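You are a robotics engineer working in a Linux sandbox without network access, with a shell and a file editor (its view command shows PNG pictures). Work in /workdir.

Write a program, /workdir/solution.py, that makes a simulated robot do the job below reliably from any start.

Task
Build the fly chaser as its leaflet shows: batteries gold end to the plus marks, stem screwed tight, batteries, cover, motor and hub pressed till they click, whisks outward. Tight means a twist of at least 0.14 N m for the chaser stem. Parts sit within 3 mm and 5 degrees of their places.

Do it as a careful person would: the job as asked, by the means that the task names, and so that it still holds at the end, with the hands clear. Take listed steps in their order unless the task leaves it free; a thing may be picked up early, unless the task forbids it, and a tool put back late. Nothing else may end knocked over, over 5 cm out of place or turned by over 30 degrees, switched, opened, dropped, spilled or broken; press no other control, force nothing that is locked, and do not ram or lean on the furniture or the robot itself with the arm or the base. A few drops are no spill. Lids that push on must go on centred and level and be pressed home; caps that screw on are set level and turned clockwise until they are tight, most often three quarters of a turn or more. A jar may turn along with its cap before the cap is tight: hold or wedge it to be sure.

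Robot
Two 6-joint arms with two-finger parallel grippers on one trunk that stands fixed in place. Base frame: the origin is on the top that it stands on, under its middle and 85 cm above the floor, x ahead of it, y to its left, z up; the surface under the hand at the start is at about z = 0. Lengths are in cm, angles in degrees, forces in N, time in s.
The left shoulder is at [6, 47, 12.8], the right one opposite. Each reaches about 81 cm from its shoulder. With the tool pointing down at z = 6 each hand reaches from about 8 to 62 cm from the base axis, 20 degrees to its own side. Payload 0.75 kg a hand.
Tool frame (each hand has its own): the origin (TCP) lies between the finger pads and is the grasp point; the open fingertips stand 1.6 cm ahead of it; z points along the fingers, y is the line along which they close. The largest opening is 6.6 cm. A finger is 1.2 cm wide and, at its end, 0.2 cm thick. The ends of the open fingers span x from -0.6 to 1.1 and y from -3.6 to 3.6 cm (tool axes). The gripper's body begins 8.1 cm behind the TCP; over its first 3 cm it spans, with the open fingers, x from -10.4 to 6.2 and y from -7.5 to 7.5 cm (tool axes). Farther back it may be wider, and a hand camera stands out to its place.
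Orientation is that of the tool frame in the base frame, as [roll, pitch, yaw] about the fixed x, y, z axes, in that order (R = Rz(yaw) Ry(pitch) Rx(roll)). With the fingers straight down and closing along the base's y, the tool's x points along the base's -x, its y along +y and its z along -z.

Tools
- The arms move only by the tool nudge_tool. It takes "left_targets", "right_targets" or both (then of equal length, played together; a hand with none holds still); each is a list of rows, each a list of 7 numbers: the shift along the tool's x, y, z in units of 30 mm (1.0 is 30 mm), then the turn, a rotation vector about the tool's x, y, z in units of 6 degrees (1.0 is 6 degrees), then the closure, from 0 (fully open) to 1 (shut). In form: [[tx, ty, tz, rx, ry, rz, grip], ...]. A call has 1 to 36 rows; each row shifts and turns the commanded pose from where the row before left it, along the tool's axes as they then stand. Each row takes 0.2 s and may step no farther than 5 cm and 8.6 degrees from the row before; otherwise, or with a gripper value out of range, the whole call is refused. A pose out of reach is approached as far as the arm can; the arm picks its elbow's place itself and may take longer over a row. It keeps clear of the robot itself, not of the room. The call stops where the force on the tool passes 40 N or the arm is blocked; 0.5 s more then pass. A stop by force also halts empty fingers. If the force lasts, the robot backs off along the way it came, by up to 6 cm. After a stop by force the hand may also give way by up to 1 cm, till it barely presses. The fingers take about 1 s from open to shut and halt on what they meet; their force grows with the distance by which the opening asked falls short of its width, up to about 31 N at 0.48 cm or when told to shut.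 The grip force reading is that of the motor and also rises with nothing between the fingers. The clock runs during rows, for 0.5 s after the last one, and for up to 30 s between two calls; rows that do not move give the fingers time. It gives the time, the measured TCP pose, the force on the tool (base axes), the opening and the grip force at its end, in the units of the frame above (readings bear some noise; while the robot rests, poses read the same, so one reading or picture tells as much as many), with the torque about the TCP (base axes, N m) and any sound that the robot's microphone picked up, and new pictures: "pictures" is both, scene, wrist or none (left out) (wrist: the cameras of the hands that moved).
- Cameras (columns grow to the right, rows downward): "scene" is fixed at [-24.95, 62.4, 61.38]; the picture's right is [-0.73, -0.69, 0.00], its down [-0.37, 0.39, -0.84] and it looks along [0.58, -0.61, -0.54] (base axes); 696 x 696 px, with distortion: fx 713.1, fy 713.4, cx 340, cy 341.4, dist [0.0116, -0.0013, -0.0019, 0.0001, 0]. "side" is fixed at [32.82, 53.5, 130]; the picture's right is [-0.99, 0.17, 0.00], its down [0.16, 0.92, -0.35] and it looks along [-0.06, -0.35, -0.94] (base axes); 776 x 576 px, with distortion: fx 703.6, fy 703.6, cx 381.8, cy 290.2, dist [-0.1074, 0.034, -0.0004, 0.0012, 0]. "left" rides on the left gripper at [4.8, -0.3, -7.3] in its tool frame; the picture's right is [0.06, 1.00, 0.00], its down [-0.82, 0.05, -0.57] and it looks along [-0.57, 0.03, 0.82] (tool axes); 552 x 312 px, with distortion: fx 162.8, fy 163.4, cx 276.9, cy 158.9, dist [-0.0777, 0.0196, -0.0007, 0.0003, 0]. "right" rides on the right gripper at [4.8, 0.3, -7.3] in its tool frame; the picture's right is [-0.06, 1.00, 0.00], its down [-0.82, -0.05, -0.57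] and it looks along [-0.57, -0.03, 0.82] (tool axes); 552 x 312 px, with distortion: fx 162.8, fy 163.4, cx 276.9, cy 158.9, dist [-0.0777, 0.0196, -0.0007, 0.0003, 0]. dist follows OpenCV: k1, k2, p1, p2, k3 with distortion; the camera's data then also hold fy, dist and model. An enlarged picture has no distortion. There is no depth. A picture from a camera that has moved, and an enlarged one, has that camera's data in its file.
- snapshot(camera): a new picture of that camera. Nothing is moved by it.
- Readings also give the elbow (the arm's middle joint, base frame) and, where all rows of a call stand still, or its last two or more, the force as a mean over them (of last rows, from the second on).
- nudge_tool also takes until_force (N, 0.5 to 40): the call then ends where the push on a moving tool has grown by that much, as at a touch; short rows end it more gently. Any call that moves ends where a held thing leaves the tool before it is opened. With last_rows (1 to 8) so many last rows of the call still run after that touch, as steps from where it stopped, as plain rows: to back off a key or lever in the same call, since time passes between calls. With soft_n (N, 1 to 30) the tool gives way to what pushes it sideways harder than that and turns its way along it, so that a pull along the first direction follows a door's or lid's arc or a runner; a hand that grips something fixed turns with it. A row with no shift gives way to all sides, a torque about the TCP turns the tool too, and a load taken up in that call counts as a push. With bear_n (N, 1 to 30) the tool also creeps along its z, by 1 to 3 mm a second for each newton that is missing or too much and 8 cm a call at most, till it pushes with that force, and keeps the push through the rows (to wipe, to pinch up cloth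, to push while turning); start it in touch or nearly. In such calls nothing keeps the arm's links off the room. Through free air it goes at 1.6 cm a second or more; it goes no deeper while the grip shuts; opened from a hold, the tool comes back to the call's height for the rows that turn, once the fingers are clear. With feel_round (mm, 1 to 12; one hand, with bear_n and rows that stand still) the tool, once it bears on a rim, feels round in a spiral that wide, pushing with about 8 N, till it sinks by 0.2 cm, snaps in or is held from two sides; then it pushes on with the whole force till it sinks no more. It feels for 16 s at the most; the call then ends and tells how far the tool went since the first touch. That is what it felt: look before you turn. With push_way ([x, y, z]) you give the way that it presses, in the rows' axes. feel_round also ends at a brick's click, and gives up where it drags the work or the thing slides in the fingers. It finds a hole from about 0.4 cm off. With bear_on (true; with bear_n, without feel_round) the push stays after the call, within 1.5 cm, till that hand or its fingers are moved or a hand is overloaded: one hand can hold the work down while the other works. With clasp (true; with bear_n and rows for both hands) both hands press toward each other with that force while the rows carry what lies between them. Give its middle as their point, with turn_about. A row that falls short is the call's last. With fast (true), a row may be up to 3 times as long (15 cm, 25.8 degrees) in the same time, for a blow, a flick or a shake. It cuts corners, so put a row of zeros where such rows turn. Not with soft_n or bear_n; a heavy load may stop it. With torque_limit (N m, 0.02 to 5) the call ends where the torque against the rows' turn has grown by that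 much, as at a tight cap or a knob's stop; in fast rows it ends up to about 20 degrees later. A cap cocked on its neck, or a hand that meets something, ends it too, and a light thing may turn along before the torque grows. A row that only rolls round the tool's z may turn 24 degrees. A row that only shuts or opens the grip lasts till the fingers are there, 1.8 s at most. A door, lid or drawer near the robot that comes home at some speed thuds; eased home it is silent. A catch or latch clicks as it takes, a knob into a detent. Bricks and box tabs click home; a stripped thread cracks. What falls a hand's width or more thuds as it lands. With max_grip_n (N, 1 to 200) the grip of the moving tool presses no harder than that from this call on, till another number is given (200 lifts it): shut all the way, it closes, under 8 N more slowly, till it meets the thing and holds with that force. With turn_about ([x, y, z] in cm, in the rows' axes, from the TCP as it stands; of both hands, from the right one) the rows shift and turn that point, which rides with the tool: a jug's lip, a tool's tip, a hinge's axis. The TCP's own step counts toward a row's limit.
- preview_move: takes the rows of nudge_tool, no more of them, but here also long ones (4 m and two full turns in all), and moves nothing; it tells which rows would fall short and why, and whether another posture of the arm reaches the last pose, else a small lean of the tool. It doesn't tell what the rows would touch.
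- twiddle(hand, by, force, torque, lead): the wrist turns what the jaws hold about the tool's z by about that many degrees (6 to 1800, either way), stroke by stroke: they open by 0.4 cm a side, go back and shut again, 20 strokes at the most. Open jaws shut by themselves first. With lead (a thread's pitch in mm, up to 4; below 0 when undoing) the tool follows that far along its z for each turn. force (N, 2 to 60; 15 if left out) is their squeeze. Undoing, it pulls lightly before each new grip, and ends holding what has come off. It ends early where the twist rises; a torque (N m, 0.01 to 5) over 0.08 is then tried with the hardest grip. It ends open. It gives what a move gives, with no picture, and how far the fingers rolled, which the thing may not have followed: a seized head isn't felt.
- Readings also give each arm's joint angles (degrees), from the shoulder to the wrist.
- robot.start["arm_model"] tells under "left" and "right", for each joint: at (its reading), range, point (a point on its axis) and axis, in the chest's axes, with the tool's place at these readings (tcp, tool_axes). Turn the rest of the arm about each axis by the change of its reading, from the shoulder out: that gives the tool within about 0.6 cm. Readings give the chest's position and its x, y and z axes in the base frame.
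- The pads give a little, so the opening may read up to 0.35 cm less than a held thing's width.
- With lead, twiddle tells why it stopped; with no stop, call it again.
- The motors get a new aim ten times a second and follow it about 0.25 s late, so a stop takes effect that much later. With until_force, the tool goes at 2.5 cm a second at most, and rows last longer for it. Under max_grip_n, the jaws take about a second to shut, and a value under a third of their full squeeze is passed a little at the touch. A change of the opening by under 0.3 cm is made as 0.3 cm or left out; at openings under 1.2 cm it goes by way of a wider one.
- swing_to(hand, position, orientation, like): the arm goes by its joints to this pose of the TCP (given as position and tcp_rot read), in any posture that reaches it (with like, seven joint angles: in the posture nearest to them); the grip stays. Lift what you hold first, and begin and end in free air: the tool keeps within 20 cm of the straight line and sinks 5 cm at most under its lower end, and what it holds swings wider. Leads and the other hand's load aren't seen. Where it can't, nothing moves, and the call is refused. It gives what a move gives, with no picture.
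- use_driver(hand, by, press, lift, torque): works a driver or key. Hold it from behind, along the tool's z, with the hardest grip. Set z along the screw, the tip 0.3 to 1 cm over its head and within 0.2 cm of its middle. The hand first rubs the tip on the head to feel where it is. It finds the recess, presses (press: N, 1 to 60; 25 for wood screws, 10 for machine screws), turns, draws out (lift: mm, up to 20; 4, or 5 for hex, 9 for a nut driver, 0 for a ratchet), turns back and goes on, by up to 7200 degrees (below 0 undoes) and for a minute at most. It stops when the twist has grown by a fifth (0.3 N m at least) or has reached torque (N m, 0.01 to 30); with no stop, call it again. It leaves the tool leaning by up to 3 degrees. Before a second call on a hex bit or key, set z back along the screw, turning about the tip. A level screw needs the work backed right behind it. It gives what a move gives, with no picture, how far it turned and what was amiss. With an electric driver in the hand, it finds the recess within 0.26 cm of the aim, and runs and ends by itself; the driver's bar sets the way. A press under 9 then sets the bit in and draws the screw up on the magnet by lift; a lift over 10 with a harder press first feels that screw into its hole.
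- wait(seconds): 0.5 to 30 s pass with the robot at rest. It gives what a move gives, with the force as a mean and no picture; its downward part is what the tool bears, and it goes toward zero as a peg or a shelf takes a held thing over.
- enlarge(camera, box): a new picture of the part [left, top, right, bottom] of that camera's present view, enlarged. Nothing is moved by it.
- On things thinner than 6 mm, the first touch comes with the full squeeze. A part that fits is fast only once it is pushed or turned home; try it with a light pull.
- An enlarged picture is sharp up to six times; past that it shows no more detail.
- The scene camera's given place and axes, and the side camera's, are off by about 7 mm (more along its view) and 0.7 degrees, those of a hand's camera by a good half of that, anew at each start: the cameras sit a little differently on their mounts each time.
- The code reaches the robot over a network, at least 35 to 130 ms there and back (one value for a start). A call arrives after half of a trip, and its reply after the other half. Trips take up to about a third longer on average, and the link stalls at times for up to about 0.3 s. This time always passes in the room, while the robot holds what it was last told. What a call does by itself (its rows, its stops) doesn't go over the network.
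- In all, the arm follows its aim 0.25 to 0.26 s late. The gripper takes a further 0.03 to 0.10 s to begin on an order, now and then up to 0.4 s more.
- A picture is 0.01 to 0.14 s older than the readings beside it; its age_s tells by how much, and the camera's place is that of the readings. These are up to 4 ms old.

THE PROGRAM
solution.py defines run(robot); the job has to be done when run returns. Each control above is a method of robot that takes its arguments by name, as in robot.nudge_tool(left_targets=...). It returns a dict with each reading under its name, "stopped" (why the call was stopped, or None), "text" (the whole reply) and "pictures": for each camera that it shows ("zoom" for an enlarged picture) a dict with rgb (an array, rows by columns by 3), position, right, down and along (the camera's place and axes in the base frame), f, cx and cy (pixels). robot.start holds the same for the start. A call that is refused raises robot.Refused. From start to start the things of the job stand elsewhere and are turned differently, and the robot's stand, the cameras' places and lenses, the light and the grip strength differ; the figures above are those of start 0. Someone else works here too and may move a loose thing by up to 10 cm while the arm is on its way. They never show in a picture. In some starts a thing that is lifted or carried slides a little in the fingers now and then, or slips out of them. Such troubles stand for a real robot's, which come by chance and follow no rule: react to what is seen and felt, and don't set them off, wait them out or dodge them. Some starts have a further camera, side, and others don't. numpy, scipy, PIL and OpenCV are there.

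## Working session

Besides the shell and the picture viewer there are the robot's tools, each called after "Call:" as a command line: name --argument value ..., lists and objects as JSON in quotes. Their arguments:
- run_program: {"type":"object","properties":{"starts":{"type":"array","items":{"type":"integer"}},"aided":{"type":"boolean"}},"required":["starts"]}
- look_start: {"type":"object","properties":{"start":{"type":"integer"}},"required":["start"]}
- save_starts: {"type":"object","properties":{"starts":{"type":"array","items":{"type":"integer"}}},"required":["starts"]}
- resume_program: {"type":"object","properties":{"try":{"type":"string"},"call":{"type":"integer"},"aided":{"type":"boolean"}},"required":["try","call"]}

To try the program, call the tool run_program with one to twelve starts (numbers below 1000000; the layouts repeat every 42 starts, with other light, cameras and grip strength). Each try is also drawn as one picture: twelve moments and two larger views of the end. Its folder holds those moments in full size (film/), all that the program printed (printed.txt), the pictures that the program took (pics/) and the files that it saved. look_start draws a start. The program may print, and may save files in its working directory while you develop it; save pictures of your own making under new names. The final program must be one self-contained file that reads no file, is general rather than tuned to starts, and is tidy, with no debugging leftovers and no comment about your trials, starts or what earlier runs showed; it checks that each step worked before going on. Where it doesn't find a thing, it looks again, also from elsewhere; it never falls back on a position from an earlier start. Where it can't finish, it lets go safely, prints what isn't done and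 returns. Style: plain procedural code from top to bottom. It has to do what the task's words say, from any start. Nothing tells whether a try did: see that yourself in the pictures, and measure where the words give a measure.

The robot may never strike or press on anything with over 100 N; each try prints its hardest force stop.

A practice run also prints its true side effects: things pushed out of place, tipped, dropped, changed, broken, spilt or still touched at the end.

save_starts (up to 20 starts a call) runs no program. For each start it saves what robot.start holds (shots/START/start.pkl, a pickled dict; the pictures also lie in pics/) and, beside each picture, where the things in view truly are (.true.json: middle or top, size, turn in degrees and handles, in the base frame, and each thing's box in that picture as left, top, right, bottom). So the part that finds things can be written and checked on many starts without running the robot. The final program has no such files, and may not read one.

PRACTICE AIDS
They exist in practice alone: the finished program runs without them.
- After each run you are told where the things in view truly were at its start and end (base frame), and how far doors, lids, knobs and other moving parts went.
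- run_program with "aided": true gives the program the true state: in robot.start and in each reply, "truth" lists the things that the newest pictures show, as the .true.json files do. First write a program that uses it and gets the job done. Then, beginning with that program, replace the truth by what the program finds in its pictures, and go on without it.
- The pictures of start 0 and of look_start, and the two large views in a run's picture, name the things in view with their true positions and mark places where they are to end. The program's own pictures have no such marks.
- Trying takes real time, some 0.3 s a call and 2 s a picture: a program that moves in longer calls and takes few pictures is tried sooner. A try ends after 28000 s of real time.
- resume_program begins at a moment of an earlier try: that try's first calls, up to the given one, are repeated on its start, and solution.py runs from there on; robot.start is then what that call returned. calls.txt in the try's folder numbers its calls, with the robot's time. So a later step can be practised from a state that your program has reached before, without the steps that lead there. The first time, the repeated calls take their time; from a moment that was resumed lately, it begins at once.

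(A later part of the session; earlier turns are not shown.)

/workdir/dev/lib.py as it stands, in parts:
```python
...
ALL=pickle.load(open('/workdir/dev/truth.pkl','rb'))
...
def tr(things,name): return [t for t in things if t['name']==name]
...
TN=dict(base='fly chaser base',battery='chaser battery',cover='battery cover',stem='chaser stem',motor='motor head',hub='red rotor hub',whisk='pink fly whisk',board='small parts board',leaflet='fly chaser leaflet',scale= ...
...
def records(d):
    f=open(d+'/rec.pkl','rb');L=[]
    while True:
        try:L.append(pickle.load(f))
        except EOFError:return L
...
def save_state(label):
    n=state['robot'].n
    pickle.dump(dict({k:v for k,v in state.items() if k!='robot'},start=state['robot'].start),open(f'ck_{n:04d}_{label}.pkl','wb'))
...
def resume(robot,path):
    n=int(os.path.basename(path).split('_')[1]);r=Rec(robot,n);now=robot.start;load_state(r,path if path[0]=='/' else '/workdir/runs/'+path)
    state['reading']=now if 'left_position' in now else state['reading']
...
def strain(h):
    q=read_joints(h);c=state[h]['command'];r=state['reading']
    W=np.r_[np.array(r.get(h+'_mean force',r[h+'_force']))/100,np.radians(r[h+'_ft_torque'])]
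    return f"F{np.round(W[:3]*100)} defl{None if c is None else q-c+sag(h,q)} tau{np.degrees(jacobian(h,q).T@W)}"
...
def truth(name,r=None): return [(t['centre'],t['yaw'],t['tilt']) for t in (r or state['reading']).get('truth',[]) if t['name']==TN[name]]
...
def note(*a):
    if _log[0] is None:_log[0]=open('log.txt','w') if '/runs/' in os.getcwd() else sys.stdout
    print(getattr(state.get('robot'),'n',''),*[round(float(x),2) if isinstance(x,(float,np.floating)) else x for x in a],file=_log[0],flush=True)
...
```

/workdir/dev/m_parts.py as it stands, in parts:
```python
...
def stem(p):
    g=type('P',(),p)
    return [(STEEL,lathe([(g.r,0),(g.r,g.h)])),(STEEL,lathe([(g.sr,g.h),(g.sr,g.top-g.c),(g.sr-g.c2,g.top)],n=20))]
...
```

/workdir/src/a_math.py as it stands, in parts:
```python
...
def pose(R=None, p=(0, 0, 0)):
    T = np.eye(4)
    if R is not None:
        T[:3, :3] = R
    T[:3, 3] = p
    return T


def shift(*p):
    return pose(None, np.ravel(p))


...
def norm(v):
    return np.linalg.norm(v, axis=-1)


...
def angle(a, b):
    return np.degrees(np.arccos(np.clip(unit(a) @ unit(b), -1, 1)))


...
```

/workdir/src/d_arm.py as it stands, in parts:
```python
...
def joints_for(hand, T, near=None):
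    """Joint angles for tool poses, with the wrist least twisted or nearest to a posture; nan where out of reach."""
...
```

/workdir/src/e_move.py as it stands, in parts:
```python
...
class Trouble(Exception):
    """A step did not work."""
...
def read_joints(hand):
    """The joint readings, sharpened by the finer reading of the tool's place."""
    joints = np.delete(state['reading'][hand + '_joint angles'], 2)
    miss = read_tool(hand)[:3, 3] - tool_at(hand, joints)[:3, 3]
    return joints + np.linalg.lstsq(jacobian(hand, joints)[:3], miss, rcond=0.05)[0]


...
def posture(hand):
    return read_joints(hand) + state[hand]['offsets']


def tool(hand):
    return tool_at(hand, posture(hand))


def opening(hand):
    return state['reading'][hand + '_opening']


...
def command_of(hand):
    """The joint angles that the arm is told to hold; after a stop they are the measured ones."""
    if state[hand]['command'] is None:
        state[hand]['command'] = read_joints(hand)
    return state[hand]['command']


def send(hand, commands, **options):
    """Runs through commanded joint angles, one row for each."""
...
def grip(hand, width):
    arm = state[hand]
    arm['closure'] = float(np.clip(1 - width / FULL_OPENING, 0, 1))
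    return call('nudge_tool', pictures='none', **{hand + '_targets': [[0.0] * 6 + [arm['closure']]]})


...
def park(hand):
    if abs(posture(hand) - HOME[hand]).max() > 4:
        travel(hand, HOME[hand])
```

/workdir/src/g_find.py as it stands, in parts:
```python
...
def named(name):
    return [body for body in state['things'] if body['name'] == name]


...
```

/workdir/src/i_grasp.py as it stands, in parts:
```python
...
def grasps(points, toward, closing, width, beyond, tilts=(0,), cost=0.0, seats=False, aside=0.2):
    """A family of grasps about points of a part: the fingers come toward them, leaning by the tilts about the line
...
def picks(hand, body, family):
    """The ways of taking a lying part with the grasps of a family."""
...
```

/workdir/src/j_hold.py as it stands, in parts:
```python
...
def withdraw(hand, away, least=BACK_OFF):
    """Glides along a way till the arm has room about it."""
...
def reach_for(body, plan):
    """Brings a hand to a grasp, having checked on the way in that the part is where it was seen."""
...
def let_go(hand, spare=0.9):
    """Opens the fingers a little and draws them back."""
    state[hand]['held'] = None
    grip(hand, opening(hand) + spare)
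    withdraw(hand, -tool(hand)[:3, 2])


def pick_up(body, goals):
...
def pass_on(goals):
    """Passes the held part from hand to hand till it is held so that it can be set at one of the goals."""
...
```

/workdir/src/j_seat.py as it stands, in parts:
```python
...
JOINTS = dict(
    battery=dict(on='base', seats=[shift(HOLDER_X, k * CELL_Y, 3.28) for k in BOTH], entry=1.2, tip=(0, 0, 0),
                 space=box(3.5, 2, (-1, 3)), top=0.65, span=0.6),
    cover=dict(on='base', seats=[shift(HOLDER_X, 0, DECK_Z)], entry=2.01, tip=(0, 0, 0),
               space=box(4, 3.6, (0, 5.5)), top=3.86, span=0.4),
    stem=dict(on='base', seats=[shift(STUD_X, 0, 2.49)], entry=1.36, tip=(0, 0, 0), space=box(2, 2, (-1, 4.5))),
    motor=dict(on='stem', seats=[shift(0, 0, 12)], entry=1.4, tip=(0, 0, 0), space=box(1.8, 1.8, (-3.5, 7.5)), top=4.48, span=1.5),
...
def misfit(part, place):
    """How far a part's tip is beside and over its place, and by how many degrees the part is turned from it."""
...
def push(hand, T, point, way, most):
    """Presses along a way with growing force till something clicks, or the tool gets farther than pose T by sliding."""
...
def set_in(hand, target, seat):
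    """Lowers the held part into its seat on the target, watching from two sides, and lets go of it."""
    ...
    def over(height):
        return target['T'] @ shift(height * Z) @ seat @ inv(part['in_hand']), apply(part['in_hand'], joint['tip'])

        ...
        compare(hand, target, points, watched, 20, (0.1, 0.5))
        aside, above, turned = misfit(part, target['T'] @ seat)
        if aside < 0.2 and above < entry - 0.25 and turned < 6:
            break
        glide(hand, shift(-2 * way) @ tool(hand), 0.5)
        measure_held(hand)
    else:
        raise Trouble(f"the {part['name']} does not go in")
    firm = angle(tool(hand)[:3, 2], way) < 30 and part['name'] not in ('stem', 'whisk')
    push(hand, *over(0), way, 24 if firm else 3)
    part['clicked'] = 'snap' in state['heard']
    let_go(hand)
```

View /workdir/runs/038_start18/film.png

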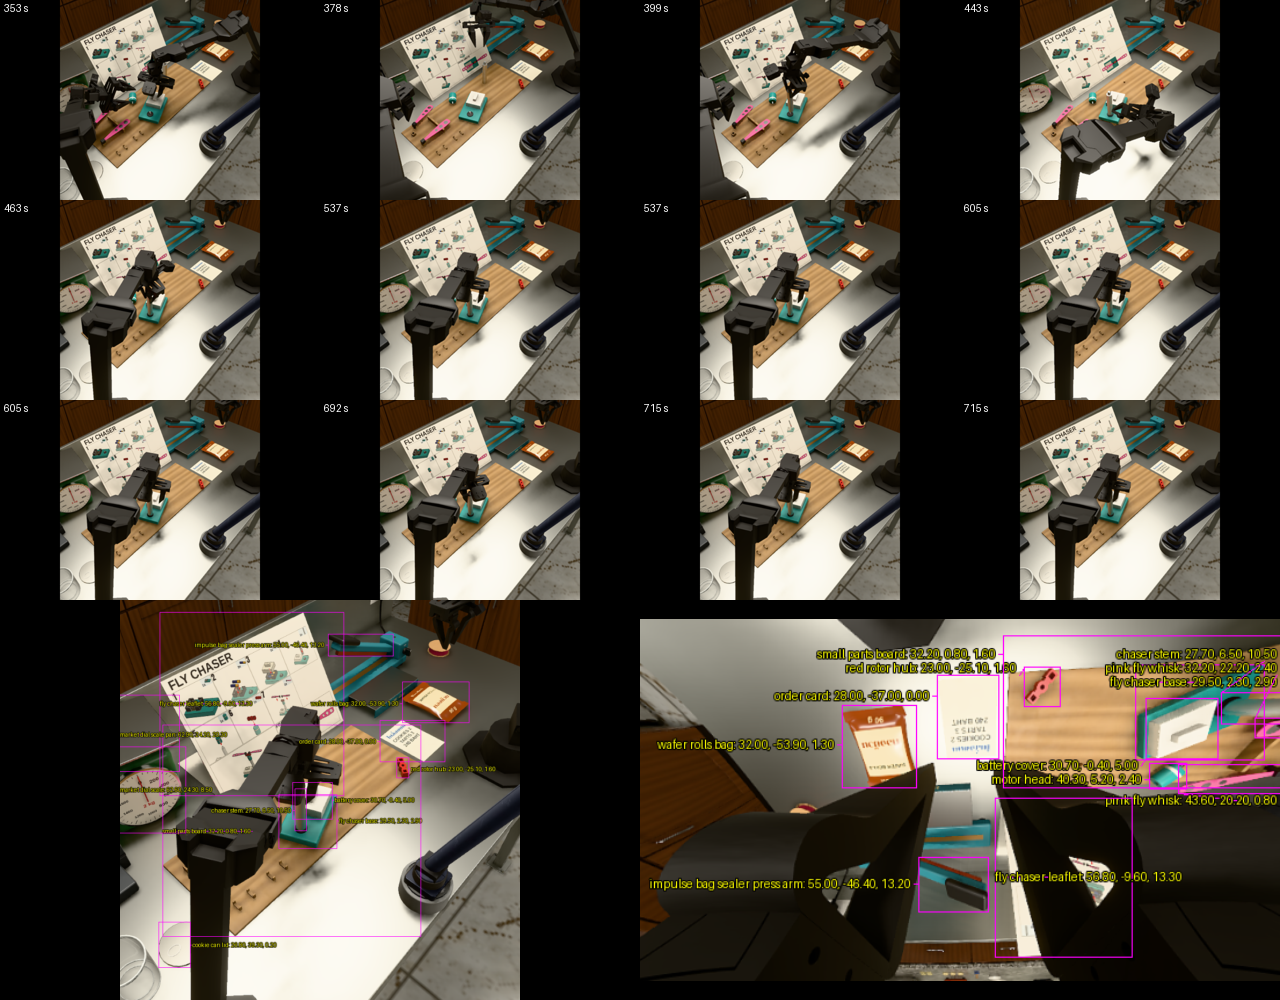

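```bash
cd /workdir; python - <<'E'
exec(open('dev/lib.py').read())
for t in ALL[18]:
    if t['name'] in TN.values():print(t)
L=records('runs/038_start18')
for n in (15,17,23):
    print([t for t in L[n][2]['truth'] if 'stem' in t['name']])
E
ls start0/pics; cat start0/pics/000_scene.true.json 2>/dev/null | head -30
```

```text
{'name': 'fly chaser base', 'centre': [29.7, 2.5, 2.9], 'size': [14.6, 9.0, 4.2], 'yaw': 115.0, 'tilt': 0, 'foot_top_z': [0.8, 5.1], 'box': [42, -8, 197, 92]}
{'name': 'pink fly whisk', 'centre': [32.2, 22.4, 2.4], 'size': [14.7, 2.8, 2.8], 'yaw': -90.0, 'tilt': 0, 'foot_top_z': [1.0, 3.8], 'box': [219, 51, 322, 73]}
{'name': 'pink fly whisk', 'centre': [43.5, 20.4, 0.9], 'size': [14.7, 2.8, 2.8], 'yaw': -70.0, 'tilt': 12, 'foot_top_z': [-2.1, 3.8], 'box': [224, 116, 297, 145]}
{'name': 'chaser battery', 'centre': [23.1, 35.1, 0.7], 'size': [5.0, 1.4, 1.5], 'yaw': -14.0, 'tilt': 124, 'foot_top_z': [-0.3, 1.7], 'box': [350, -2, 369, 19]}
{'name': 'chaser battery', 'centre': [24.8, 21.6, 1.7], 'size': [5.0, 1.4, 1.5], 'yaw': -89.0, 'tilt': 6, 'foot_top_z': [0.7, 2.7], 'box': [248, -4, 287, 8]}
{'name': 'battery cover', 'centre': [23.1, -15.7, 2.8], 'size': [7.5, 6.7, 3.9], 'yaw': -27.0, 'tilt': 0, 'foot_top_z': [0.8, 4.7]}
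{'name': 'chaser stem', 'centre': [37.7, -14.0, 7.5], 'size': [2.2, 2.2, 13.4], 'yaw': 90.0, 'tilt': 0, 'foot_top_z': [0.8, 14.2], 'box': [-19, 82, 64, 111]}
{'name': 'motor head', 'centre': [40.3, 5.4, 2.4], 'size': [3.4, 3.4, 5.7], 'yaw': -134.0, 'tilt': 90, 'foot_top_z': [0.4, 4.5], 'box': [152, 99, 184, 133]}
{'name': 'red rotor hub', 'centre': [23.0, -24.9, 1.6], 'size': [5.4, 1.8, 1.6], 'yaw': 140.0, 'tilt': 0, 'foot_top_z': [0.8, 2.4]}
{'name': 'market dial scale', 'centre': [62.6, 24.3, 8.5], 'size': [17.0, 16.7, 17.0], 'yaw': -101.0, 'tilt': 0, 'foot_top_z': [0.0, 17.0], 'box': [230, 175, 336, 264]}
{'name': 'small parts board', 'centre': [32.2, 1.0, 1.6], 'size': [62.0, 23.0, 3.1], 'yaw': -90.0, 'tilt': 0, 'foot_top_z': [0.0, 3.1], 'box': [-41, -24, 345, 132]}
[{'name': 'chaser stem', 'centre': [27.7, 6.6, 10.5], 'size': [2.2, 2.2, 13.4], 'yaw': -9.0, 'tilt': 0, 'foot_top_z': [3.8, 17.2]}]
[{'name': 'chaser stem', 'centre': [27.6, 6.8, 10.5], 'size': [2.2, 2.2, 13.4], 'yaw': -127.0, 'tilt': 0, 'foot_top_z': [3.8, 17.2]}]
[{'name': 'chaser stem', 'centre': [27.7, 6.5, 10.5], 'size': [2.2, 2.2, 13.4], 'yaw': -174.0, 'tilt': 0, 'foot_top_z': [3.8, 17.2]}]
000_left.json
000_left.png
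000_right.json
000_right.png
000_scene.json
000_scene.png
000_side.json
000_side.png
```

View /workdir/start0/pics/000_scene.png

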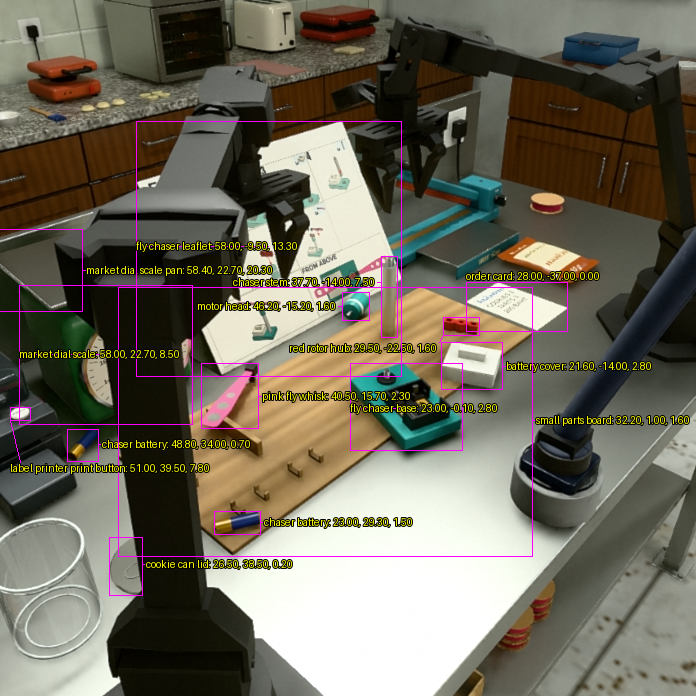

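```bash
cd /workdir; ls pics | head -50; ls; ls runs | tail -40 | tr '\n' ' '
```

```text
a.jpg
a.png
b.png
dev
pics
runs
shots
solution.py
src
start0
010_start24 011_start24 011_start28 011_start39 012_start28 013_start0 014_start0 015_start10 015_start12 015_start21 015_start33 015_start35 015_start5 016_start10 016_start33 017_start10 017_start33 018_start0 019_start0 020_start0 021_start0 022_start0 023_start18 023_start20 023_start35 024_start18 025_start18 026_start18 027_start18 028_start18 029_start18 030_start18 031_start18 032_start18 033_start18 034_start18 035_start18 036_start18 037_start18 038_start18 
```

```bash
cd /workdir; cat > solution.py <<'E'
exec(open('/workdir/dev/lib.py').read())
def roll(h,to,**o):
    q=command_of(h).copy();n=int(abs(to-q[5])/o.pop('step',20))+1
    return send(h,[np.r_[q[:5],a] for a in np.linspace(q[5],to,n+1)[1:]],**o)
def run(robot):
    resume(robot,glob.glob('/workdir/runs/038_start18/ck*over*')[0])
    base=named('base')[0];b=named('stem')[0];h='left';s=SIGNS[h][5]
    for k in range(7):
        roll(h,-s*150);grip(h,0)
        note('grip',opening(h),tool(h)[:3,3],strain(h))
        r=roll(h,s*150,torque_limit=0.2,step=12)
        note('rolled',r['t'],posture(h)[5],tool(h)[:3,3],strain(h),r[h+'_ft_torque'])
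        grip(h,3.6)
        p=state['robot'].snapshot(camera='scene');note(truth('stem',p),truth('base',p))
        if r['stopped']:break
    save_state('rolled')
E
```

```text
(no output)
```

Call:
resume_program --try "038_start18" --call 493 --aided true

```text
start 18: the program ran to its end; ended at 520 s after 25 calls; force stops 0; side effects: none; picture: runs/039_start18/film.png
truly, at the start (base frame, cm): fly chaser base middle [29.7, 2.5, 2.9], turned 115.0 degrees; pink fly whisk middle [32.2, 22.4, 2.4], turned -90.0 degrees; pink fly whisk middle [43.5, 20.4, 0.9], turned -70.0 degrees; chaser battery middle [23.1, 35.1, 0.7], turned -14.0 degrees; chaser battery middle [24.8, 21.6, 1.7], turned -89.0 degrees; battery cover middle [23.1, -15.7, 2.8], turned -27.0 degrees; chaser stem middle [37.7, -14.0, 7.5], turned 90.0 degrees; motor head middle [40.3, 5.4, 2.4], turned -134.0 degrees; red rotor hub middle [23.0, -24.9, 1.6], turned 140.0 degrees; market dial scale pan middle [62.9, 24.2, 20.3], slid to -0.0 (shut 0.0, open 1.6); cookie can lid middle [26.8, 39.2, 0.2], turned 93.0 degrees; market dial scale middle [62.6, 24.3, 8.5], turned -101.0 degrees; small parts board middle [32.2, 1.0, 1.6], turned -90.0 degrees; label printer roll cover middle [58.3, 42.0, 10.4], turned to -0.0 degrees (shut 0.0, open 100.0); label printer middle [53.2, 42.0, 5.1], turned -90.0 degrees; empty cookie can middle [27.0, 49.0, 5.0], turned 90.0 degrees
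truly, at the end (base frame, cm): fly chaser base middle [29.7, 2.5, 2.9], turned 115.0 degrees; pink fly whisk middle [32.2, 22.4, 2.4], turned -90.0 degrees; pink fly whisk middle [43.6, 20.4, 0.9], turned -69.0 degrees; battery cover middle [30.9, -0.3, 5.0], turned 115.0 degrees; chaser stem middle [27.8, 6.7, 10.1], turned 158.0 degrees; motor head middle [40.3, 5.4, 2.4], turned -134.0 degrees; red rotor hub middle [23.0, -24.9, 1.6], turned 140.0 degrees; small parts board middle [32.2, 1.0, 1.6], turned -90.0 degrees; order card middle [28.0, -37.0, 0.0], turned -90.0 degrees; fly chaser leaflet middle [56.8, -9.6, 13.3], turned -92.0 degrees; wafer rolls bag middle [32.0, -53.9, 1.3]; cookie can lid middle [26.8, 39.3, 0.2], turned 92.0 degrees; impulse bag sealer press arm middle [55.0, -46.4, 13.2], turned to -24.0 degrees (shut -24.0, open 0.0); market dial scale middle [62.6, 24.3, 8.5], turned -101.0 degrees; market dial scale pan middle [62.9, 24.2, 20.3], slid to -0.0 (shut 0.0, open 1.6); label printer print button middle [51.0, 39.5, 7.8], slid to -0.0 (shut 0.0, open 0.2)
truly, parts that move: market dial scale pan slides from 0 (shut) to 16 (open) mm: -0 at the start, -0 to -0 on the way, -0 at the end; label printer roll cover turns from 0 (shut) to 100 (open) degrees: -0 at the start, -0 to -0 on the way, -0 at the end; label printer print button slides from 0 (shut) to 2 (open) mm: -0 at the start, -0 to -0 on the way, -0 at the end; impulse bag sealer press arm turns from -24 (shut) to 0 (open) degrees: -24 at the start, -24 to -24 on the way, -24 at the end; impulse bag sealer film dial turns from 0 (shut) to 90 (open) degrees: 0 at the start, 0 to 0 on the way, 0 at the end
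```

```bash
cd /workdir; cat runs/039_start18/log.txt
```

```text
495 grip 2.06 [26.69  6.58 14.19] F[ 0. -2.  4.] defl[ 0.18 -0.3  -0.52  0.06 -0.07 -0.4 ] tau[ 0.25 -1.51 -1.4  -0.03 -0.25 -0.06]
496 rolled 463.4 -149.92 [26.77  6.67 14.04] F[-1.  0.  1.] defl[ 0.09 -0.33 -0.18 -0.04 -0.37  0.7 ] tau[ 0.23 -0.08  0.18  0.03  0.32  0.13] [0.25, -0.04, 0.14]
498 [([27.7, 6.6, 10.5], -130.0, 0)] [([29.7, 2.5, 2.9], 115.0, 0)]
500 grip 2.06 [26.62  6.74 13.96] F[ 1. -2.  2.] defl[ 0.12 -0.27 -0.11  0.17 -0.07 -0.4 ] tau[ 0.04 -0.97 -1.18  0.02 -0.37 -0.05]
501 rolled 478.5 -150.32 [26.63  6.78 13.87] F[-1. -1.  2.] defl[ 0.15 -0.17 -0.11  0.04  0.03  0.3 ] tau[ 0.43 -0.67 -0.44  0.18  0.13  0.11] [0.22, 0.03, 0.11]
503 [([27.7, 6.6, 10.4], -72.0, 0)] [([29.7, 2.5, 2.9], 115.0, 0)]
505 grip 2.06 [26.63  6.72 13.87] F[ 0. -1.  2.] defl[ 0.18 -0.15 -0.13  0.06 -0.1  -0.4 ] tau[ 0.17 -0.57 -0.5  -0.03 -0.02 -0.1 ]
506 rolled 491.5 -150.32 [26.67  6.75 13.78] F[-1.  2. -0.] defl[ 0.2   0.01 -0.21 -0.14  0.04  0.3 ] tau[-0.02  0.29  0.97 -0.19  0.7   0.06] [0.21, -0.14, 0.07]
508 [([27.8, 6.7, 10.3], -13.0, 0)] [([29.7, 2.5, 2.9], 115.0, 0)]
510 grip 2.04 [26.63  6.78 13.78] F[-1.  1.  0.] defl[ 0.15  0.01 -0.19  0.04  0.15 -0.3 ] tau[ 0.26 -0.17  0.26 -0.02  0.19 -0.07]
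511 rolled 505.9 -150.52 [26.63  6.78 13.7 ] F[-1.  2.  0.] defl[ 0.19  0.05 -0.1  -0.04  0.03  0.1 ] tau[-0.3  -0.27  0.37 -0.2   0.4   0.1 ] [0.04, -0.13, 0.11]
513 [([27.8, 6.7, 10.2], 45.0, 0)] [([29.7, 2.5, 2.9], 115.0, 0)]
515 grip 2.04 [26.62  6.74 13.72] F[ 2. -4.  1.] defl[ 0.18  0.02 -0.1   0.06 -0.06 -0.5 ] tau[ 0.35 -0.46 -1.5   0.06 -0.89 -0.14]
516 nudge_tool {'stopped': 'stopped in row 23 (left hand): the torque grew by the amount asked; the commanded pose is '}
516 rolled 519.0 -98.72 [26.74  6.78 13.66] F[ 4. -4.  2.] deflNone tau[-0.58 -1.13 -2.05 -0.28 -1.07 -0.21] [-0.08, 0.05, -0.21]
518 [([27.8, 6.7, 10.1], 158.0, 0)] [([29.7, 2.5, 2.9], 115.0, 0)]
```

```bash
cd /workdir; cat > solution.py <<'E'
exec(open('/workdir/dev/lib.py').read())
def roll(h,to,**o):
    q=command_of(h).copy();n=int(abs(to-q[5])/o.pop('step',20))+1
    return send(h,[np.r_[q[:5],a] for a in np.linspace(q[5],to,n+1)[1:]],**o)
def run(robot):
    resume(robot,glob.glob('/workdir/runs/039_start18/ck*rolled*')[0])
    base=named('base')[0];b=named('stem')[0];h='left';s=SIGNS[h][5]
    roll(h,0);roll(h,s*5);grip(h,0)
    for k in range(40):
        r=roll(h,command_of(h)[5]+s*(1 if k<25 else 2))
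        p=state['robot'].snapshot(camera='scene') if k%4==3 else {}
        note(command_of(h)[5],read_joints(h)[5],r[h+'_ft_torque'],r[h+'_force'],r.get('heard'),truth('stem',p),truth('base',p))
E
```

```text
(no output)
```

Call:
resume_program --try "039_start18" --call 518 --aided true

```text
start 18: the program ran to its end; ended at 557 s after 53 calls; force stops 0; side effects: fly stem is still touched; picture: runs/040_start18/film.png
truly, at the start (base frame, cm): fly chaser base middle [29.7, 2.5, 2.9], turned 115.0 degrees; pink fly whisk middle [32.2, 22.4, 2.4], turned -90.0 degrees; pink fly whisk middle [43.5, 20.4, 0.9], turned -70.0 degrees; chaser battery middle [23.1, 35.1, 0.7], turned -14.0 degrees; chaser battery middle [24.8, 21.6, 1.7], turned -89.0 degrees; battery cover middle [23.1, -15.7, 2.8], turned -27.0 degrees; chaser stem middle [37.7, -14.0, 7.5], turned 90.0 degrees; motor head middle [40.3, 5.4, 2.4], turned -134.0 degrees; red rotor hub middle [23.0, -24.9, 1.6], turned 140.0 degrees; market dial scale pan middle [62.9, 24.2, 20.3], slid to -0.0 (shut 0.0, open 1.6); cookie can lid middle [26.8, 39.2, 0.2], turned 93.0 degrees; market dial scale middle [62.6, 24.3, 8.5], turned -101.0 degrees; small parts board middle [32.2, 1.0, 1.6], turned -90.0 degrees; label printer roll cover middle [58.3, 42.0, 10.4], turned to -0.0 degrees (shut 0.0, open 100.0); label printer middle [53.2, 42.0, 5.1], turned -90.0 degrees; empty cookie can middle [27.0, 49.0, 5.0], turned 90.0 degrees
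truly, at the end (base frame, cm): fly chaser base middle [29.7, 2.5, 2.9], turned 114.0 degrees; pink fly whisk middle [32.2, 22.4, 2.4], turned -90.0 degrees; pink fly whisk middle [43.6, 20.4, 0.9], turned -69.0 degrees; battery cover middle [30.9, -0.3, 5.0], turned 114.0 degrees; chaser stem middle [27.8, 6.7, 10.1], turned 157.0 degrees; motor head middle [40.3, 5.4, 2.4], turned -134.0 degrees; red rotor hub middle [23.0, -24.9, 1.6], turned 139.0 degrees; small parts board middle [32.2, 1.0, 1.6], turned -90.0 degrees; order card middle [28.0, -37.0, 0.0], turned -90.0 degrees; fly chaser leaflet middle [56.8, -9.6, 13.3], turned -92.0 degrees; wafer rolls bag middle [32.0, -53.9, 1.3]; cookie can lid middle [26.8, 39.3, 0.2], turned 92.0 degrees; impulse bag sealer press arm middle [55.0, -46.4, 13.2], turned to -24.0 degrees (shut -24.0, open 0.0); market dial scale middle [62.6, 24.3, 8.5], turned -101.0 degrees; market dial scale pan middle [62.9, 24.2, 20.3], slid to -0.0 (shut 0.0, open 1.6); label printer print button middle [51.0, 39.5, 7.8], slid to -0.0 (shut 0.0, open 0.2)
truly, parts that move: market dial scale pan slides from 0 (shut) to 16 (open) mm: -0 at the start, -0 to -0 on the way, -0 at the end; label printer roll cover turns from 0 (shut) to 100 (open) degrees: -0 at the start, -0 to -0 on the way, -0 at the end; impulse bag sealer press arm turns from -24 (shut) to 0 (open) degrees: -24 at the start, -24 to -24 on the way, -24 at the end; label printer print button slides from 0 (shut) to 2 (open) mm: -0 at the start, -0 to -0 on the way, -0 at the end
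```

```bash
cd /workdir; cat runs/040_start18/log.txt
```

```text
522 -6.0 -4.8 [0.19, -0.06, 0.34] [-0.3, -1.3, 1.1] None [([27.8, 6.7, 10.1], 157.0, 0)] [([29.7, 2.5, 2.9], 115.0, 0)]
523 -7.0 -5.9 [0.22, -0.08, 0.4] [-0.7, -0.7, 0.7] None [([27.8, 6.7, 10.1], 157.0, 0)] [([29.7, 2.5, 2.9], 115.0, 0)]
524 -8.0 -6.7 [0.22, -0.08, 0.44] [0.0, -1.3, 1.1] None [([27.8, 6.7, 10.1], 157.0, 0)] [([29.7, 2.5, 2.9], 115.0, 0)]
526 -9.0 -7.8 [-0.01, 0.06, 0.52] [-2.4, 2.0, -0.4] None [([27.8, 6.7, 10.1], 157.0, 0)] [([29.7, 2.5, 2.9], 115.0, 0)]
527 -10.0 -8.4 [0.12, -0.08, 0.51] [-0.7, 0.5, -0.7] None [([27.8, 6.7, 10.1], 157.0, 0)] [([29.7, 2.5, 2.9], 115.0, 0)]
528 -11.0 -9.3 [0.01, 0.01, 0.54] [-2.2, 1.8, 0.5] None [([27.8, 6.7, 10.1], 157.0, 0)] [([29.7, 2.5, 2.9], 115.0, 0)]
529 -12.0 -10.4 [-0.03, 0.02, 0.46] [-2.7, 1.6, -0.7] None [([27.8, 6.7, 10.1], 157.0, 0)] [([29.7, 2.5, 2.9], 115.0, 0)]
531 -13.0 -11.4 [-0.03, 0.03, 0.47] [-2.1, 1.5, 0.6] None [([27.8, 6.7, 10.1], 157.0, 0)] [([29.7, 2.5, 2.9], 115.0, 0)]
532 -14.0 -12.2 [-0.01, -0.02, 0.46] [-2.2, 2.2, 0.1] None [([27.8, 6.7, 10.1], 157.0, 0)] [([29.7, 2.5, 2.9], 115.0, 0)]
533 -15.0 -13.8 [0.21, -0.06, 0.46] [-1.5, -1.1, 0.2] None [([27.8, 6.7, 10.1], 157.0, 0)] [([29.7, 2.5, 2.9], 114.0, 0)]
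534 -16.0 -14.4 [0.0, 0.09, 0.51] [-2.1, 1.5, 0.5] None [([27.8, 6.7, 10.1], 157.0, 0)] [([29.7, 2.5, 2.9], 114.0, 0)]
536 -17.0 -15.5 [-0.01, 0.02, 0.42] [-1.3, 2.2, -0.6] None [([27.8, 6.7, 10.1], 157.0, 0)] [([29.7, 2.5, 2.9], 114.0, 0)]
537 -18.0 -16.6 [0.12, 0.13, 0.4] [0.9, -4.4, 2.4] None [([27.8, 6.7, 10.1], 157.0, 0)] [([29.7, 2.5, 2.9], 114.0, 0)]
538 -19.0 -18.0 [0.29, -0.08, 0.3] [2.6, -6.6, 3.1] None [([27.8, 6.7, 10.1], 157.0, 0)] [([29.7, 2.5, 2.9], 114.0, 0)]
539 -20.0 -18.5 [0.12, 0.14, 0.36] [1.4, -2.8, 3.6] None [([27.8, 6.7, 10.1], 157.0, 0)] [([29.7, 2.5, 2.9], 114.0, 0)]
541 -21.0 -19.9 [0.15, -0.1, 0.32] [1.6, -3.6, 3.2] None [([27.8, 6.7, 10.1], 157.0, 0)] [([29.7, 2.5, 2.9], 114.0, 0)]
542 -22.0 -20.7 [-0.26, -0.09, 0.32] [-4.3, 6.7, -0.6] None [([27.8, 6.7, 10.1], 157.0, 0)] [([29.7, 2.5, 2.9], 114.0, 0)]
543 -23.0 -21.5 [-0.04, 0.16, 0.32] [0.0, -1.9, 1.2] None [([27.8, 6.7, 10.1], 157.0, 0)] [([29.7, 2.5, 2.9], 114.0, 0)]
544 -24.0 -22.9 [0.2, -0.07, 0.33] [2.0, -3.6, 2.6] None [([27.8, 6.7, 10.1], 157.0, 0)] [([29.7, 2.5, 2.9], 114.0, 0)]
546 -25.0 -24.1 [-0.09, -0.23, 0.24] [0.7, -0.7, -0.3] None [([27.8, 6.7, 10.1], 157.0, 0)] [([29.7, 2.5, 2.9], 114.0, 0)]
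547 -26.0 -25.0 [-0.24, -0.09, 0.27] [-4.2, 6.6, -0.1] None [([27.8, 6.7, 10.1], 157.0, 0)] [([29.7, 2.5, 2.9], 114.0, 0)]
548 -27.0 -26.0 [0.16, -0.08, 0.25] [1.5, -3.9, 3.7] None [([27.8, 6.7, 10.1], 157.0, 0)] [([29.7, 2.5, 2.9], 114.0, 0)]
549 -28.0 -27.0 [0.22, -0.07, 0.24] [1.7, -3.5, 1.9] None [([27.8, 6.7, 10.1], 157.0, 0)] [([29.7, 2.5, 2.9], 114.0, 0)]
551 -29.0 -27.9 [-0.15, -0.04, 0.26] [-3.2, 4.3, 0.2] None [([27.8, 6.7, 10.1], 157.0, 0)] [([29.7, 2.5, 2.9], 114.0, 0)]
552 -30.0 -29.2 [0.18, -0.05, 0.17] [1.8, -5.4, 2.8] None [([27.8, 6.7, 10.1], 157.0, 0)] [([29.7, 2.5, 2.9], 114.0, 0)]
553 -32.0 -31.1 [0.09, -0.07, 0.21] [-0.4, 1.2, 0.7] None [([27.8, 6.7, 10.1], 157.0, 0)] [([29.7, 2.5, 2.9], 114.0, 0)]
554 -34.0 -32.7 [0.05, 0.07, 0.31] [0.9, -3.2, 1.8] None [([27.8, 6.7, 10.1], 157.0, 0)] [([29.7, 2.5, 2.9], 114.0, 0)]
556 -36.0 -34.6 [0.04, 0.06, 0.43] [0.4, -4.1, 0.7] None [([27.8, 6.7, 10.1], 157.0, 0)] [([29.7, 2.5, 2.9], 114.0, 0)]
557 -38.0 -36.4 [-0.23, -0.08, 0.41] [-3.3, 6.5, -0.6] None [([27.8, 6.7, 10.1], 157.0, 0)] [([29.7, 2.5, 2.9], 114.0, 0)]
558 -40.0 -38.5 [0.16, -0.13, 0.48] [-0.4, -0.9, 1.7] None [([27.8, 6.7, 10.1], 157.0, 0)] [([29.7, 2.5, 2.9], 114.0, 0)]
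559 -42.0 -40.4 [0.05, 0.03, 0.49] [0.6, -3.7, 1.4] None [([27.8, 6.7, 10.1], 157.0, 0)] [([29.7, 2.5, 2.9], 114.0, 0)]
561 -44.0 -42.4 [0.02, 0.02, 0.45] [0.1, -3.0, 1.6] None [([27.8, 6.7, 10.1], 157.0, 0)] [([29.7, 2.5, 2.9], 114.0, 0)]
562 -46.0 -44.4 [0.0, 0.01, 0.47] [0.5, -2.6, 1.3] None [([27.8, 6.7, 10.1], 157.0, 0)] [([29.7, 2.5, 2.9], 114.0, 0)]
563 -48.0 -46.7 [0.03, 0.01, 0.42] [0.4, -3.3, 1.8] None [([27.8, 6.7, 10.1], 157.0, 0)] [([29.7, 2.5, 2.9], 114.0, 0)]
564 -50.0 -48.4 [0.01, -0.02, 0.36] [1.3, -2.3, 0.7] None [([27.8, 6.7, 10.1], 157.0, 0)] [([29.7, 2.5, 2.9], 114.0, 0)]
566 -52.0 -50.6 [0.0, 0.0, 0.36] [1.1, -2.9, 1.6] None [([27.8, 6.7, 10.1], 157.0, 0)] [([29.7, 2.5, 2.9], 114.0, 0)]
567 -54.0 -53.0 [0.13, -0.11, 0.3] [2.2, -5.2, 2.7] None [([27.8, 6.7, 10.1], 157.0, 0)] [([29.7, 2.5, 2.9], 114.0, 0)]
568 -56.0 -55.0 [0.16, -0.06, 0.25] [1.2, -3.1, 1.8] None [([27.8, 6.7, 10.1], 157.0, 0)] [([29.7, 2.5, 2.9], 114.0, 0)]
569 -58.0 -56.8 [0.0, 0.04, 0.25] [0.1, -3.6, 1.7] None [([27.8, 6.7, 10.1], 157.0, 0)] [([29.7, 2.5, 2.9], 114.0, 0)]
571 -60.0 -59.2 [0.14, -0.08, 0.18] [1.2, -6.0, 3.3] None [([27.8, 6.7, 10.1], 157.0, 0)] [([29.7, 2.5, 2.9], 114.0, 0)]
```

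```bash
cd /workdir; cat dev/pl.py; python - <<'E'
exec(open('dev/lib.py').read())
for s in range(42):
    b=tr(ALL[s],TN['base'])[0];p=np.array(b['centre'][:2])+STUD_X*np.array([np.cos(np.radians(b['yaw'])),np.sin(np.radians(b['yaw']))])
    q=[joints_for(h,pose(DOWN,(*p,14.2))) for h in HANDS]
    print(s,b['centre'],b['yaw'],b['tilt'],p.round(1),[round(norm(p-SHOULDER[h][:2]),1) for h in HANDS],[round(float(x[2])) if np.isfinite(x[2]) else None for x in q])
E
```

```text
exec(open('/workdir/dev/lib.py').read())
def plans():
  base=named('base')[0];T=dict(base=base['T'])
  for n,J in JOINTS.items():
    T[n]=T[J['on']]@J['seats'][0]
    for b in named(n):
        t=time.time();G=[T[n]]
        try:
            p=choose_pick(b,G);ps=[k for k in range(3) if np.isfinite(way_on(p,b,G,k)[0])][:1]
            o=f"{p['hand']} cost {p['cost']:.1f} passes {ps} at {(p['grasp']@shift(0,0,1.58))[:3,3]} z {p['grasp'][:3,2]} open {p['open']-p['width']:.1f}"
        except Trouble as e:o=str(e)
        print(s,n,middle_of(b).round(),o,round(time.time()-t,1))
for s in sys.argv[1:]:
  offline_state(f'*_start{s}/ck*stock*');plans()
0 [23.0, -0.1, 2.8] -18.0 2 [27.5 -1.5] [np.float64(53.1), np.float64(50.3)] [50, 63]
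1 [22.3, 5.1, 2.9] 179.0 0 [17.6  5.2] [np.float64(43.4), np.float64(53.5)] [85, 47]
2 [25.8, 20.7, 2.9] -24.0 0 [30.1 18.8] [np.float64(37.1), np.float64(70.1)] [101, None]
3 [27.1, 12.8, 2.9] 12.0 0 [31.7 13.8] [np.float64(42.0), np.float64(66.0)] [89, None]
4 [20.0, 7.9, 2.7] -156.0 4 [15.7  6. ] [np.float64(42.1), np.float64(53.9)] [89, 45]
5 [30.4, 18.5, 2.9] -132.0 0 [27.3 15. ] [np.float64(38.4), np.float64(65.6)] [98, None]
6 [25.3, 11.1, 2.9] 169.0 0 [20.7 12. ] [np.float64(38.0), np.float64(60.8)] [99, None]
7 [21.0, -12.7, 2.7] 165.0 2 [ 16.5 -11.5] [np.float64(59.4), np.float64(37.0)] [None, 101]
8 [16.2, 9.8, 2.8] 32.0 4 [20.2 12.3] [np.float64(37.5), np.float64(60.9)] [100, None]
9 [22.2, 8.1, 2.9] -61.0 0 [24.5  4. ] [np.float64(46.8), np.float64(54.2)] [75, 43]
10 [28.2, 4.3, 2.9] -71.0 0 [29.7 -0.1] [np.float64(52.8), np.float64(52.5)] [51, 52]
11 [24.3, 5.7, 2.9] 57.0 0 [26.8  9.6] [np.float64(42.8), np.float64(60.3)] [87, None]
12 [35.2, -4.1, 2.9] -173.0 0 [30.6 -4.7] [np.float64(57.2), np.float64(48.9)] [None, 68]
13 [31.3, 5.8, 2.9] 44.0 0 [34.7  9.1] [np.float64(47.6), np.float64(63.0)] [72, None]
14 [35.2, 13.9, 2.9] 9.0 0 [39.8 14.6] [np.float64(46.8), np.float64(70.3)] [75, None]
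15 [27.1, 20.0, 2.9] 170.0 0 [22.5 20.8] [np.float64(30.9), np.float64(69.8)] [114, None]
16 [35.7, 0.1, 2.9] -98.0 0 [35.  -4.5] [np.float64(59.2), np.float64(51.5)] [None, 57]
17 [30.5, 13.5, 2.9] 125.0 0 [27.8 17.3] [np.float64(36.8), np.float64(67.9)] [102, None]
18 [29.7, 2.5, 2.9] 115.0 0 [27.7  6.7] [np.float64(45.7), np.float64(58.0)] [78, None]
19 [22.4, 18.9, 2.8] -179.0 2 [17.7 18.8] [np.float64(30.5), np.float64(66.9)] [115, None]
20 [22.5, 2.6, 2.8] -164.0 2 [18.   1.3] [np.float64(47.2), np.float64(49.8)] [74, 64]
21 [22.3, 16.8, 2.9] 123.0 0 [19.8 20.7] [np.float64(29.7), np.float64(69.1)] [117, None]
22 [34.1, 20.8, 2.9] -6.0 0 [38.8 20.3] [np.float64(42.3), np.float64(74.9)] [88, None]
23 [25.0, 6.2, 2.8] -172.0 1 [20.4  5.5] [np.float64(43.9), np.float64(54.5)] [84, 41]
24 [29.9, 9.8, 2.9] 100.0 0 [29.1 14.4] [np.float64(39.9), np.float64(65.6)] [94, None]
25 [29.1, 9.9, 2.9] -139.0 0 [25.6  6.8] [np.float64(44.7), np.float64(57.3)] [82, None]
26 [24.1, 5.6, 2.9] 120.0 0 [21.8  9.7] [np.float64(40.5), np.float64(58.8)] [93, None]
27 [20.5, 0.6, 2.8] -107.0 7 [19.1 -3.9] [np.float64(52.5), np.float64(45.1)] [52, 80]
28 [27.4, 3.6, 2.9] -179.0 0 [22.7  3.5] [np.float64(46.6), np.float64(53.2)] [76, 49]
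29 [24.3, -7.7, 2.8] 15.0 1 [28.8 -6.5] [np.float64(58.2), np.float64(46.5)] [None, 76]
30 [20.7, 4.7, 2.8] -45.0 5 [24.   1.4] [np.float64(49.0), np.float64(51.6)] [67, 57]
31 [33.4, 6.6, 2.9] 139.0 0 [29.9  9.7] [np.float64(44.3), np.float64(61.5)] [83, None]
32 [33.3, -0.6, 2.9] 89.0 0 [33.4  4.1] [np.float64(50.9), np.float64(58.0)] [60, None]
33 [33.8, 11.5, 2.9] -171.0 0 [29.2 10.8] [np.float64(43.0), np.float64(62.2)] [86, None]
34 [16.3, -1.0, 2.7] -172.0 2 [11.7 -1.7] [np.float64(49.0), np.float64(45.7)] [67, 78]
35 [20.9, 2.8, 2.7] 15.0 3 [25.4  4. ] [np.float64(47.2), np.float64(54.6)] [74, 40]
36 [30.8, 7.9, 2.9] -80.0 0 [31.6  3.3] [np.float64(50.7), np.float64(56.4)] [61, 21]
37 [25.2, 15.4, 2.9] 58.0 0 [27.7 19.4] [np.float64(35.1), np.float64(69.8)] [106, None]
38 [20.6, 6.8, 2.8] 134.0 5 [17.3 10.2] [np.float64(38.5), np.float64(58.3)] [98, None]
39 [28.8, 6.6, 2.9] -5.0 0 [33.5  6.2] [np.float64(49.2), np.float64(59.9)] [67, None]
40 [22.4, 10.7, 2.8] -10.0 2 [27.   9.9] [np.float64(42.6), np.float64(60.6)] [87, None]
41 [21.7, 5.0, 2.9] 131.0 0 [18.6  8.5] [np.float64(40.5), np.float64(57.0)] [93, None]
```

```bash
cd /workdir; python - <<'E'
import re
def sub(f,a,b,n=1):
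    s=open(f).read();assert s.count(a)>=1,(f,a);open(f,'w').write(s.replace(a,b) if n==0 else s.replace(a,b,n))
sub('src/j_seat.py',"seats=[shift(STUD_X, 0, 2.49)], entry=1.36,","seats=[shift(STUD_X, 0, 2.55)], entry=1.3,")
sub('src/j_seat.py',"""    firm = angle(tool(hand)[:3, 2], way) < 30 and part['name'] not in ('stem', 'whisk')
    push(hand, *over(0), way, 24 if firm else 3)
    part['clicked'] = 'snap' in state['heard']
    let_go(hand)
""","""    if part['name'] != 'stem':
        push(hand, *over(0), way, 24 if angle(tool(hand)[:3, 2], way) < 30 and part['name'] != 'whisk' else 3)
    part['home'] = 'snap' in state['heard']
    let_go(hand)


def reach_top(part, family):
    \"\"\"Brings the hand that does it best down on a part that sits in its seat.  Returns that hand.\"\"\"
    plan = min((plan for hand in HANDS for plan in picks(hand, part, family)), key=lambda plan: plan['cost'], default=None)
    if plan is None:
        raise Trouble(f"no hand gets at the top of the {part['name']}")
    park(OTHER[plan['hand']])
    part['T'] = reach_for(part, dict(plan, open=plan['open'] if family['seats'] else family['width']))
    return plan['hand']


def press_home(part, place):
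    \"\"\"Presses a part into its seat with the fingertips.\"\"\"
    joint = JOINTS[part['name']]
    hand = reach_top(part, grasps([(0, 0, joint['top'] + 0.6)], -Z, Y, joint['span'], 0.5, ALL_TILTS[:7], aside=0.4))
    state['heard'] = ''
    push(hand, shift(-(misfit(part, place)[1] + 0.3) * place[:3, 2]) @ tool(hand), (0.4, 0, 1.55), -place[:3, 2], 42)
    part['home'] = 'snap' in state['heard']
    withdraw(hand, Z)


def roll(hand, to, pace=20, **options):
    \"\"\"Rolls the wrist alone to an angle, counted clockwise as the fingers point.\"\"\"
    now = command_of(hand)
    end = np.r_[now[:5], to * SIGNS[hand][5]]
    return send(hand, np.linspace(now, end, int(abs(end - now)[5] / pace) + 2)[1:], **options)


def twist_of(hand):
    return -np.array(state['reading'][hand + '_ft_torque']) @ tool(hand)[:3, 2]


def screw_tight(stem):
    \"\"\"Turns the stem stroke by stroke till it stops, then twists on till the wrist's torque shows that it is tight.\"\"\"
    hand = reach_top(stem, grasps([(0, 0, 10.5)], -Z, Y, 2.18, 1.2, seats=True, aside=0))
    for _ in range(9):
        roll(hand, -150)
        roll(hand, -146)
        idle = twist_of(hand)
        grip(hand, 0)
        if abs(opening(hand) - 2.1) > 0.3:
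            break
        stopped = roll(hand, 130, 12, torque_limit=0.2)['stopped']
        for _ in range(10 if stopped else 1):
            roll(hand, command_of(hand)[5] * SIGNS[hand][5] + 1.5)
            note('twist', twist_of(hand), idle, tool(hand)[:3, 3])  # debug
            stem['home'] = twist_of(hand) - idle > 0.22
            if stem['home']:
                break
        grip(hand, 3.6)
        if stem['home']:
            break
    let_go(hand)
""")
E
cat > solution.py <<'E'
exec(open('/workdir/dev/lib.py').read())
def run(robot):
    resume(robot,glob.glob('/workdir/runs/037_start18/ck*set*')[0])
    base=named('base')[0];stem=named('stem')[0]
    screw_tight(stem);stem.update(fixed=True,T=base['T']@JOINTS['stem']['seats'][0]);save_state('stem');note(truth('stem'))
    for name,k in (('motor',0),('hub',0),('whisk',0),('whisk',1)):
        J=JOINTS[name];b=named(name)[k];on=named(J['on'])[0];seat=J['seats'][k];G=[on['T']@seat]
        pick_up(b,G);h=pass_on(G);save_state(name+'held')
        set_in(h,on,seat);note('set',b['home'],truth(name));save_state(name+'set')
        if not b['home'] and name!='whisk':press_home(b,on['T']@seat);note('pressed',b['home'],truth(name))
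        b.update(fixed=True,T=on['T']@seat if name!='hub' else min((on['T']@seat@a for a in ALIKE[name]),key=lambda T:norm(gap(T,b['T']))));save_state(name)
    for h in HANDS:park(h)
E
```

```text
(no output)
```

Call:
resume_program --try "037_start18" --call 480 --aided true

```text
start 18: the program crashed; ended at 604 s after 112 calls; force stops 0; side effects: fly motor is still touched; picture: runs/041_start18/film.png
truly, at the start (base frame, cm): fly chaser base middle [29.7, 2.5, 2.9], turned 115.0 degrees; pink fly whisk middle [32.2, 22.4, 2.4], turned -90.0 degrees; pink fly whisk middle [43.5, 20.4, 0.9], turned -70.0 degrees; chaser battery middle [23.1, 35.1, 0.7], turned -14.0 degrees; chaser battery middle [24.8, 21.6, 1.7], turned -89.0 degrees; battery cover middle [23.1, -15.7, 2.8], turned -27.0 degrees; chaser stem middle [37.7, -14.0, 7.5], turned 90.0 degrees; motor head middle [40.3, 5.4, 2.4], turned -134.0 degrees; red rotor hub middle [23.0, -24.9, 1.6], turned 140.0 degrees; market dial scale pan middle [62.9, 24.2, 20.3], slid to -0.0 (shut 0.0, open 1.6); cookie can lid middle [26.8, 39.2, 0.2], turned 93.0 degrees; market dial scale middle [62.6, 24.3, 8.5], turned -101.0 degrees; small parts board middle [32.2, 1.0, 1.6], turned -90.0 degrees; label printer roll cover middle [58.3, 42.0, 10.4], turned to -0.0 degrees (shut 0.0, open 100.0); label printer middle [53.2, 42.0, 5.1], turned -90.0 degrees; empty cookie can middle [27.0, 49.0, 5.0], turned 90.0 degrees
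truly, at the end (base frame, cm): fly chaser base middle [30.3, 4.1, 2.9], turned 113.0 degrees; pink fly whisk middle [32.2, 22.4, 2.4], turned -90.0 degrees; pink fly whisk middle [43.6, 20.4, 0.9], turned -69.0 degrees; battery cover middle [31.5, 1.4, 5.0], turned 113.0 degrees; chaser stem middle [28.5, 8.4, 10.1], turned 156.0 degrees; motor head middle [28.0, 6.7, 21.7], turned 25.0 degrees; red rotor hub middle [23.0, -24.9, 1.6], turned 140.0 degrees; small parts board middle [32.2, 1.0, 1.6], turned -90.0 degrees; fly chaser leaflet middle [56.8, -9.6, 13.3], turned -92.0 degrees; cookie can lid middle [26.8, 39.3, 0.2], turned 92.0 degrees; market dial scale pan middle [62.9, 24.2, 20.3], slid to -0.0 (shut 0.0, open 1.6); market dial scale middle [62.6, 24.3, 8.5], turned -101.0 degrees; order card middle [28.0, -37.0, 0.0], turned -90.0 degrees; label printer print button middle [51.0, 39.5, 7.8], slid to -0.0 (shut 0.0, open 0.2)
truly, parts that move: market dial scale pan slides from 0 (shut) to 16 (open) mm: -0 at the start, -0 to -0 on the way, -0 at the end; label printer roll cover turns from 0 (shut) to 100 (open) degrees: -0 at the start, -0 to -0 on the way, -0 at the end; label printer print button slides from 0 (shut) to 2 (open) mm: -0 at the start, -0 to -0 on the way, -0 at the end; impulse bag sealer press arm turns from -24 (shut) to 0 (open) degrees: -24 at the start, -24 to -24 on the way, -24 at the end; impulse bag sealer film dial turns from 0 (shut) to 90 (open) degrees: 0 at the start, 0 to 0 on the way, 0 at the end
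Traceback (most recent call last):
  File "solution.py", line 9, in run
    set_in(h,on,seat);note('set',b['home'],truth(name));save_state(name+'set')
    ~~~~~~^^^^^^^^^^^
  File "/workdir/src/j_seat.py", line 99, in set_in
    compare(hand, target, points, watched, 24, (0.4, 1.5))
    ~~~~~~~^^^^^^^^^^^^^^^^^^^^^^^^^^^^^^^^^^^^^^^^^^^^^^^
  File "/workdir/src/j_seat.py", line 58, in compare
    raise Trouble(f"the {part['name']} and the {target['name']} do not show as they should")
<run_path>.Trouble: the motor and the stem do not show as they should
```

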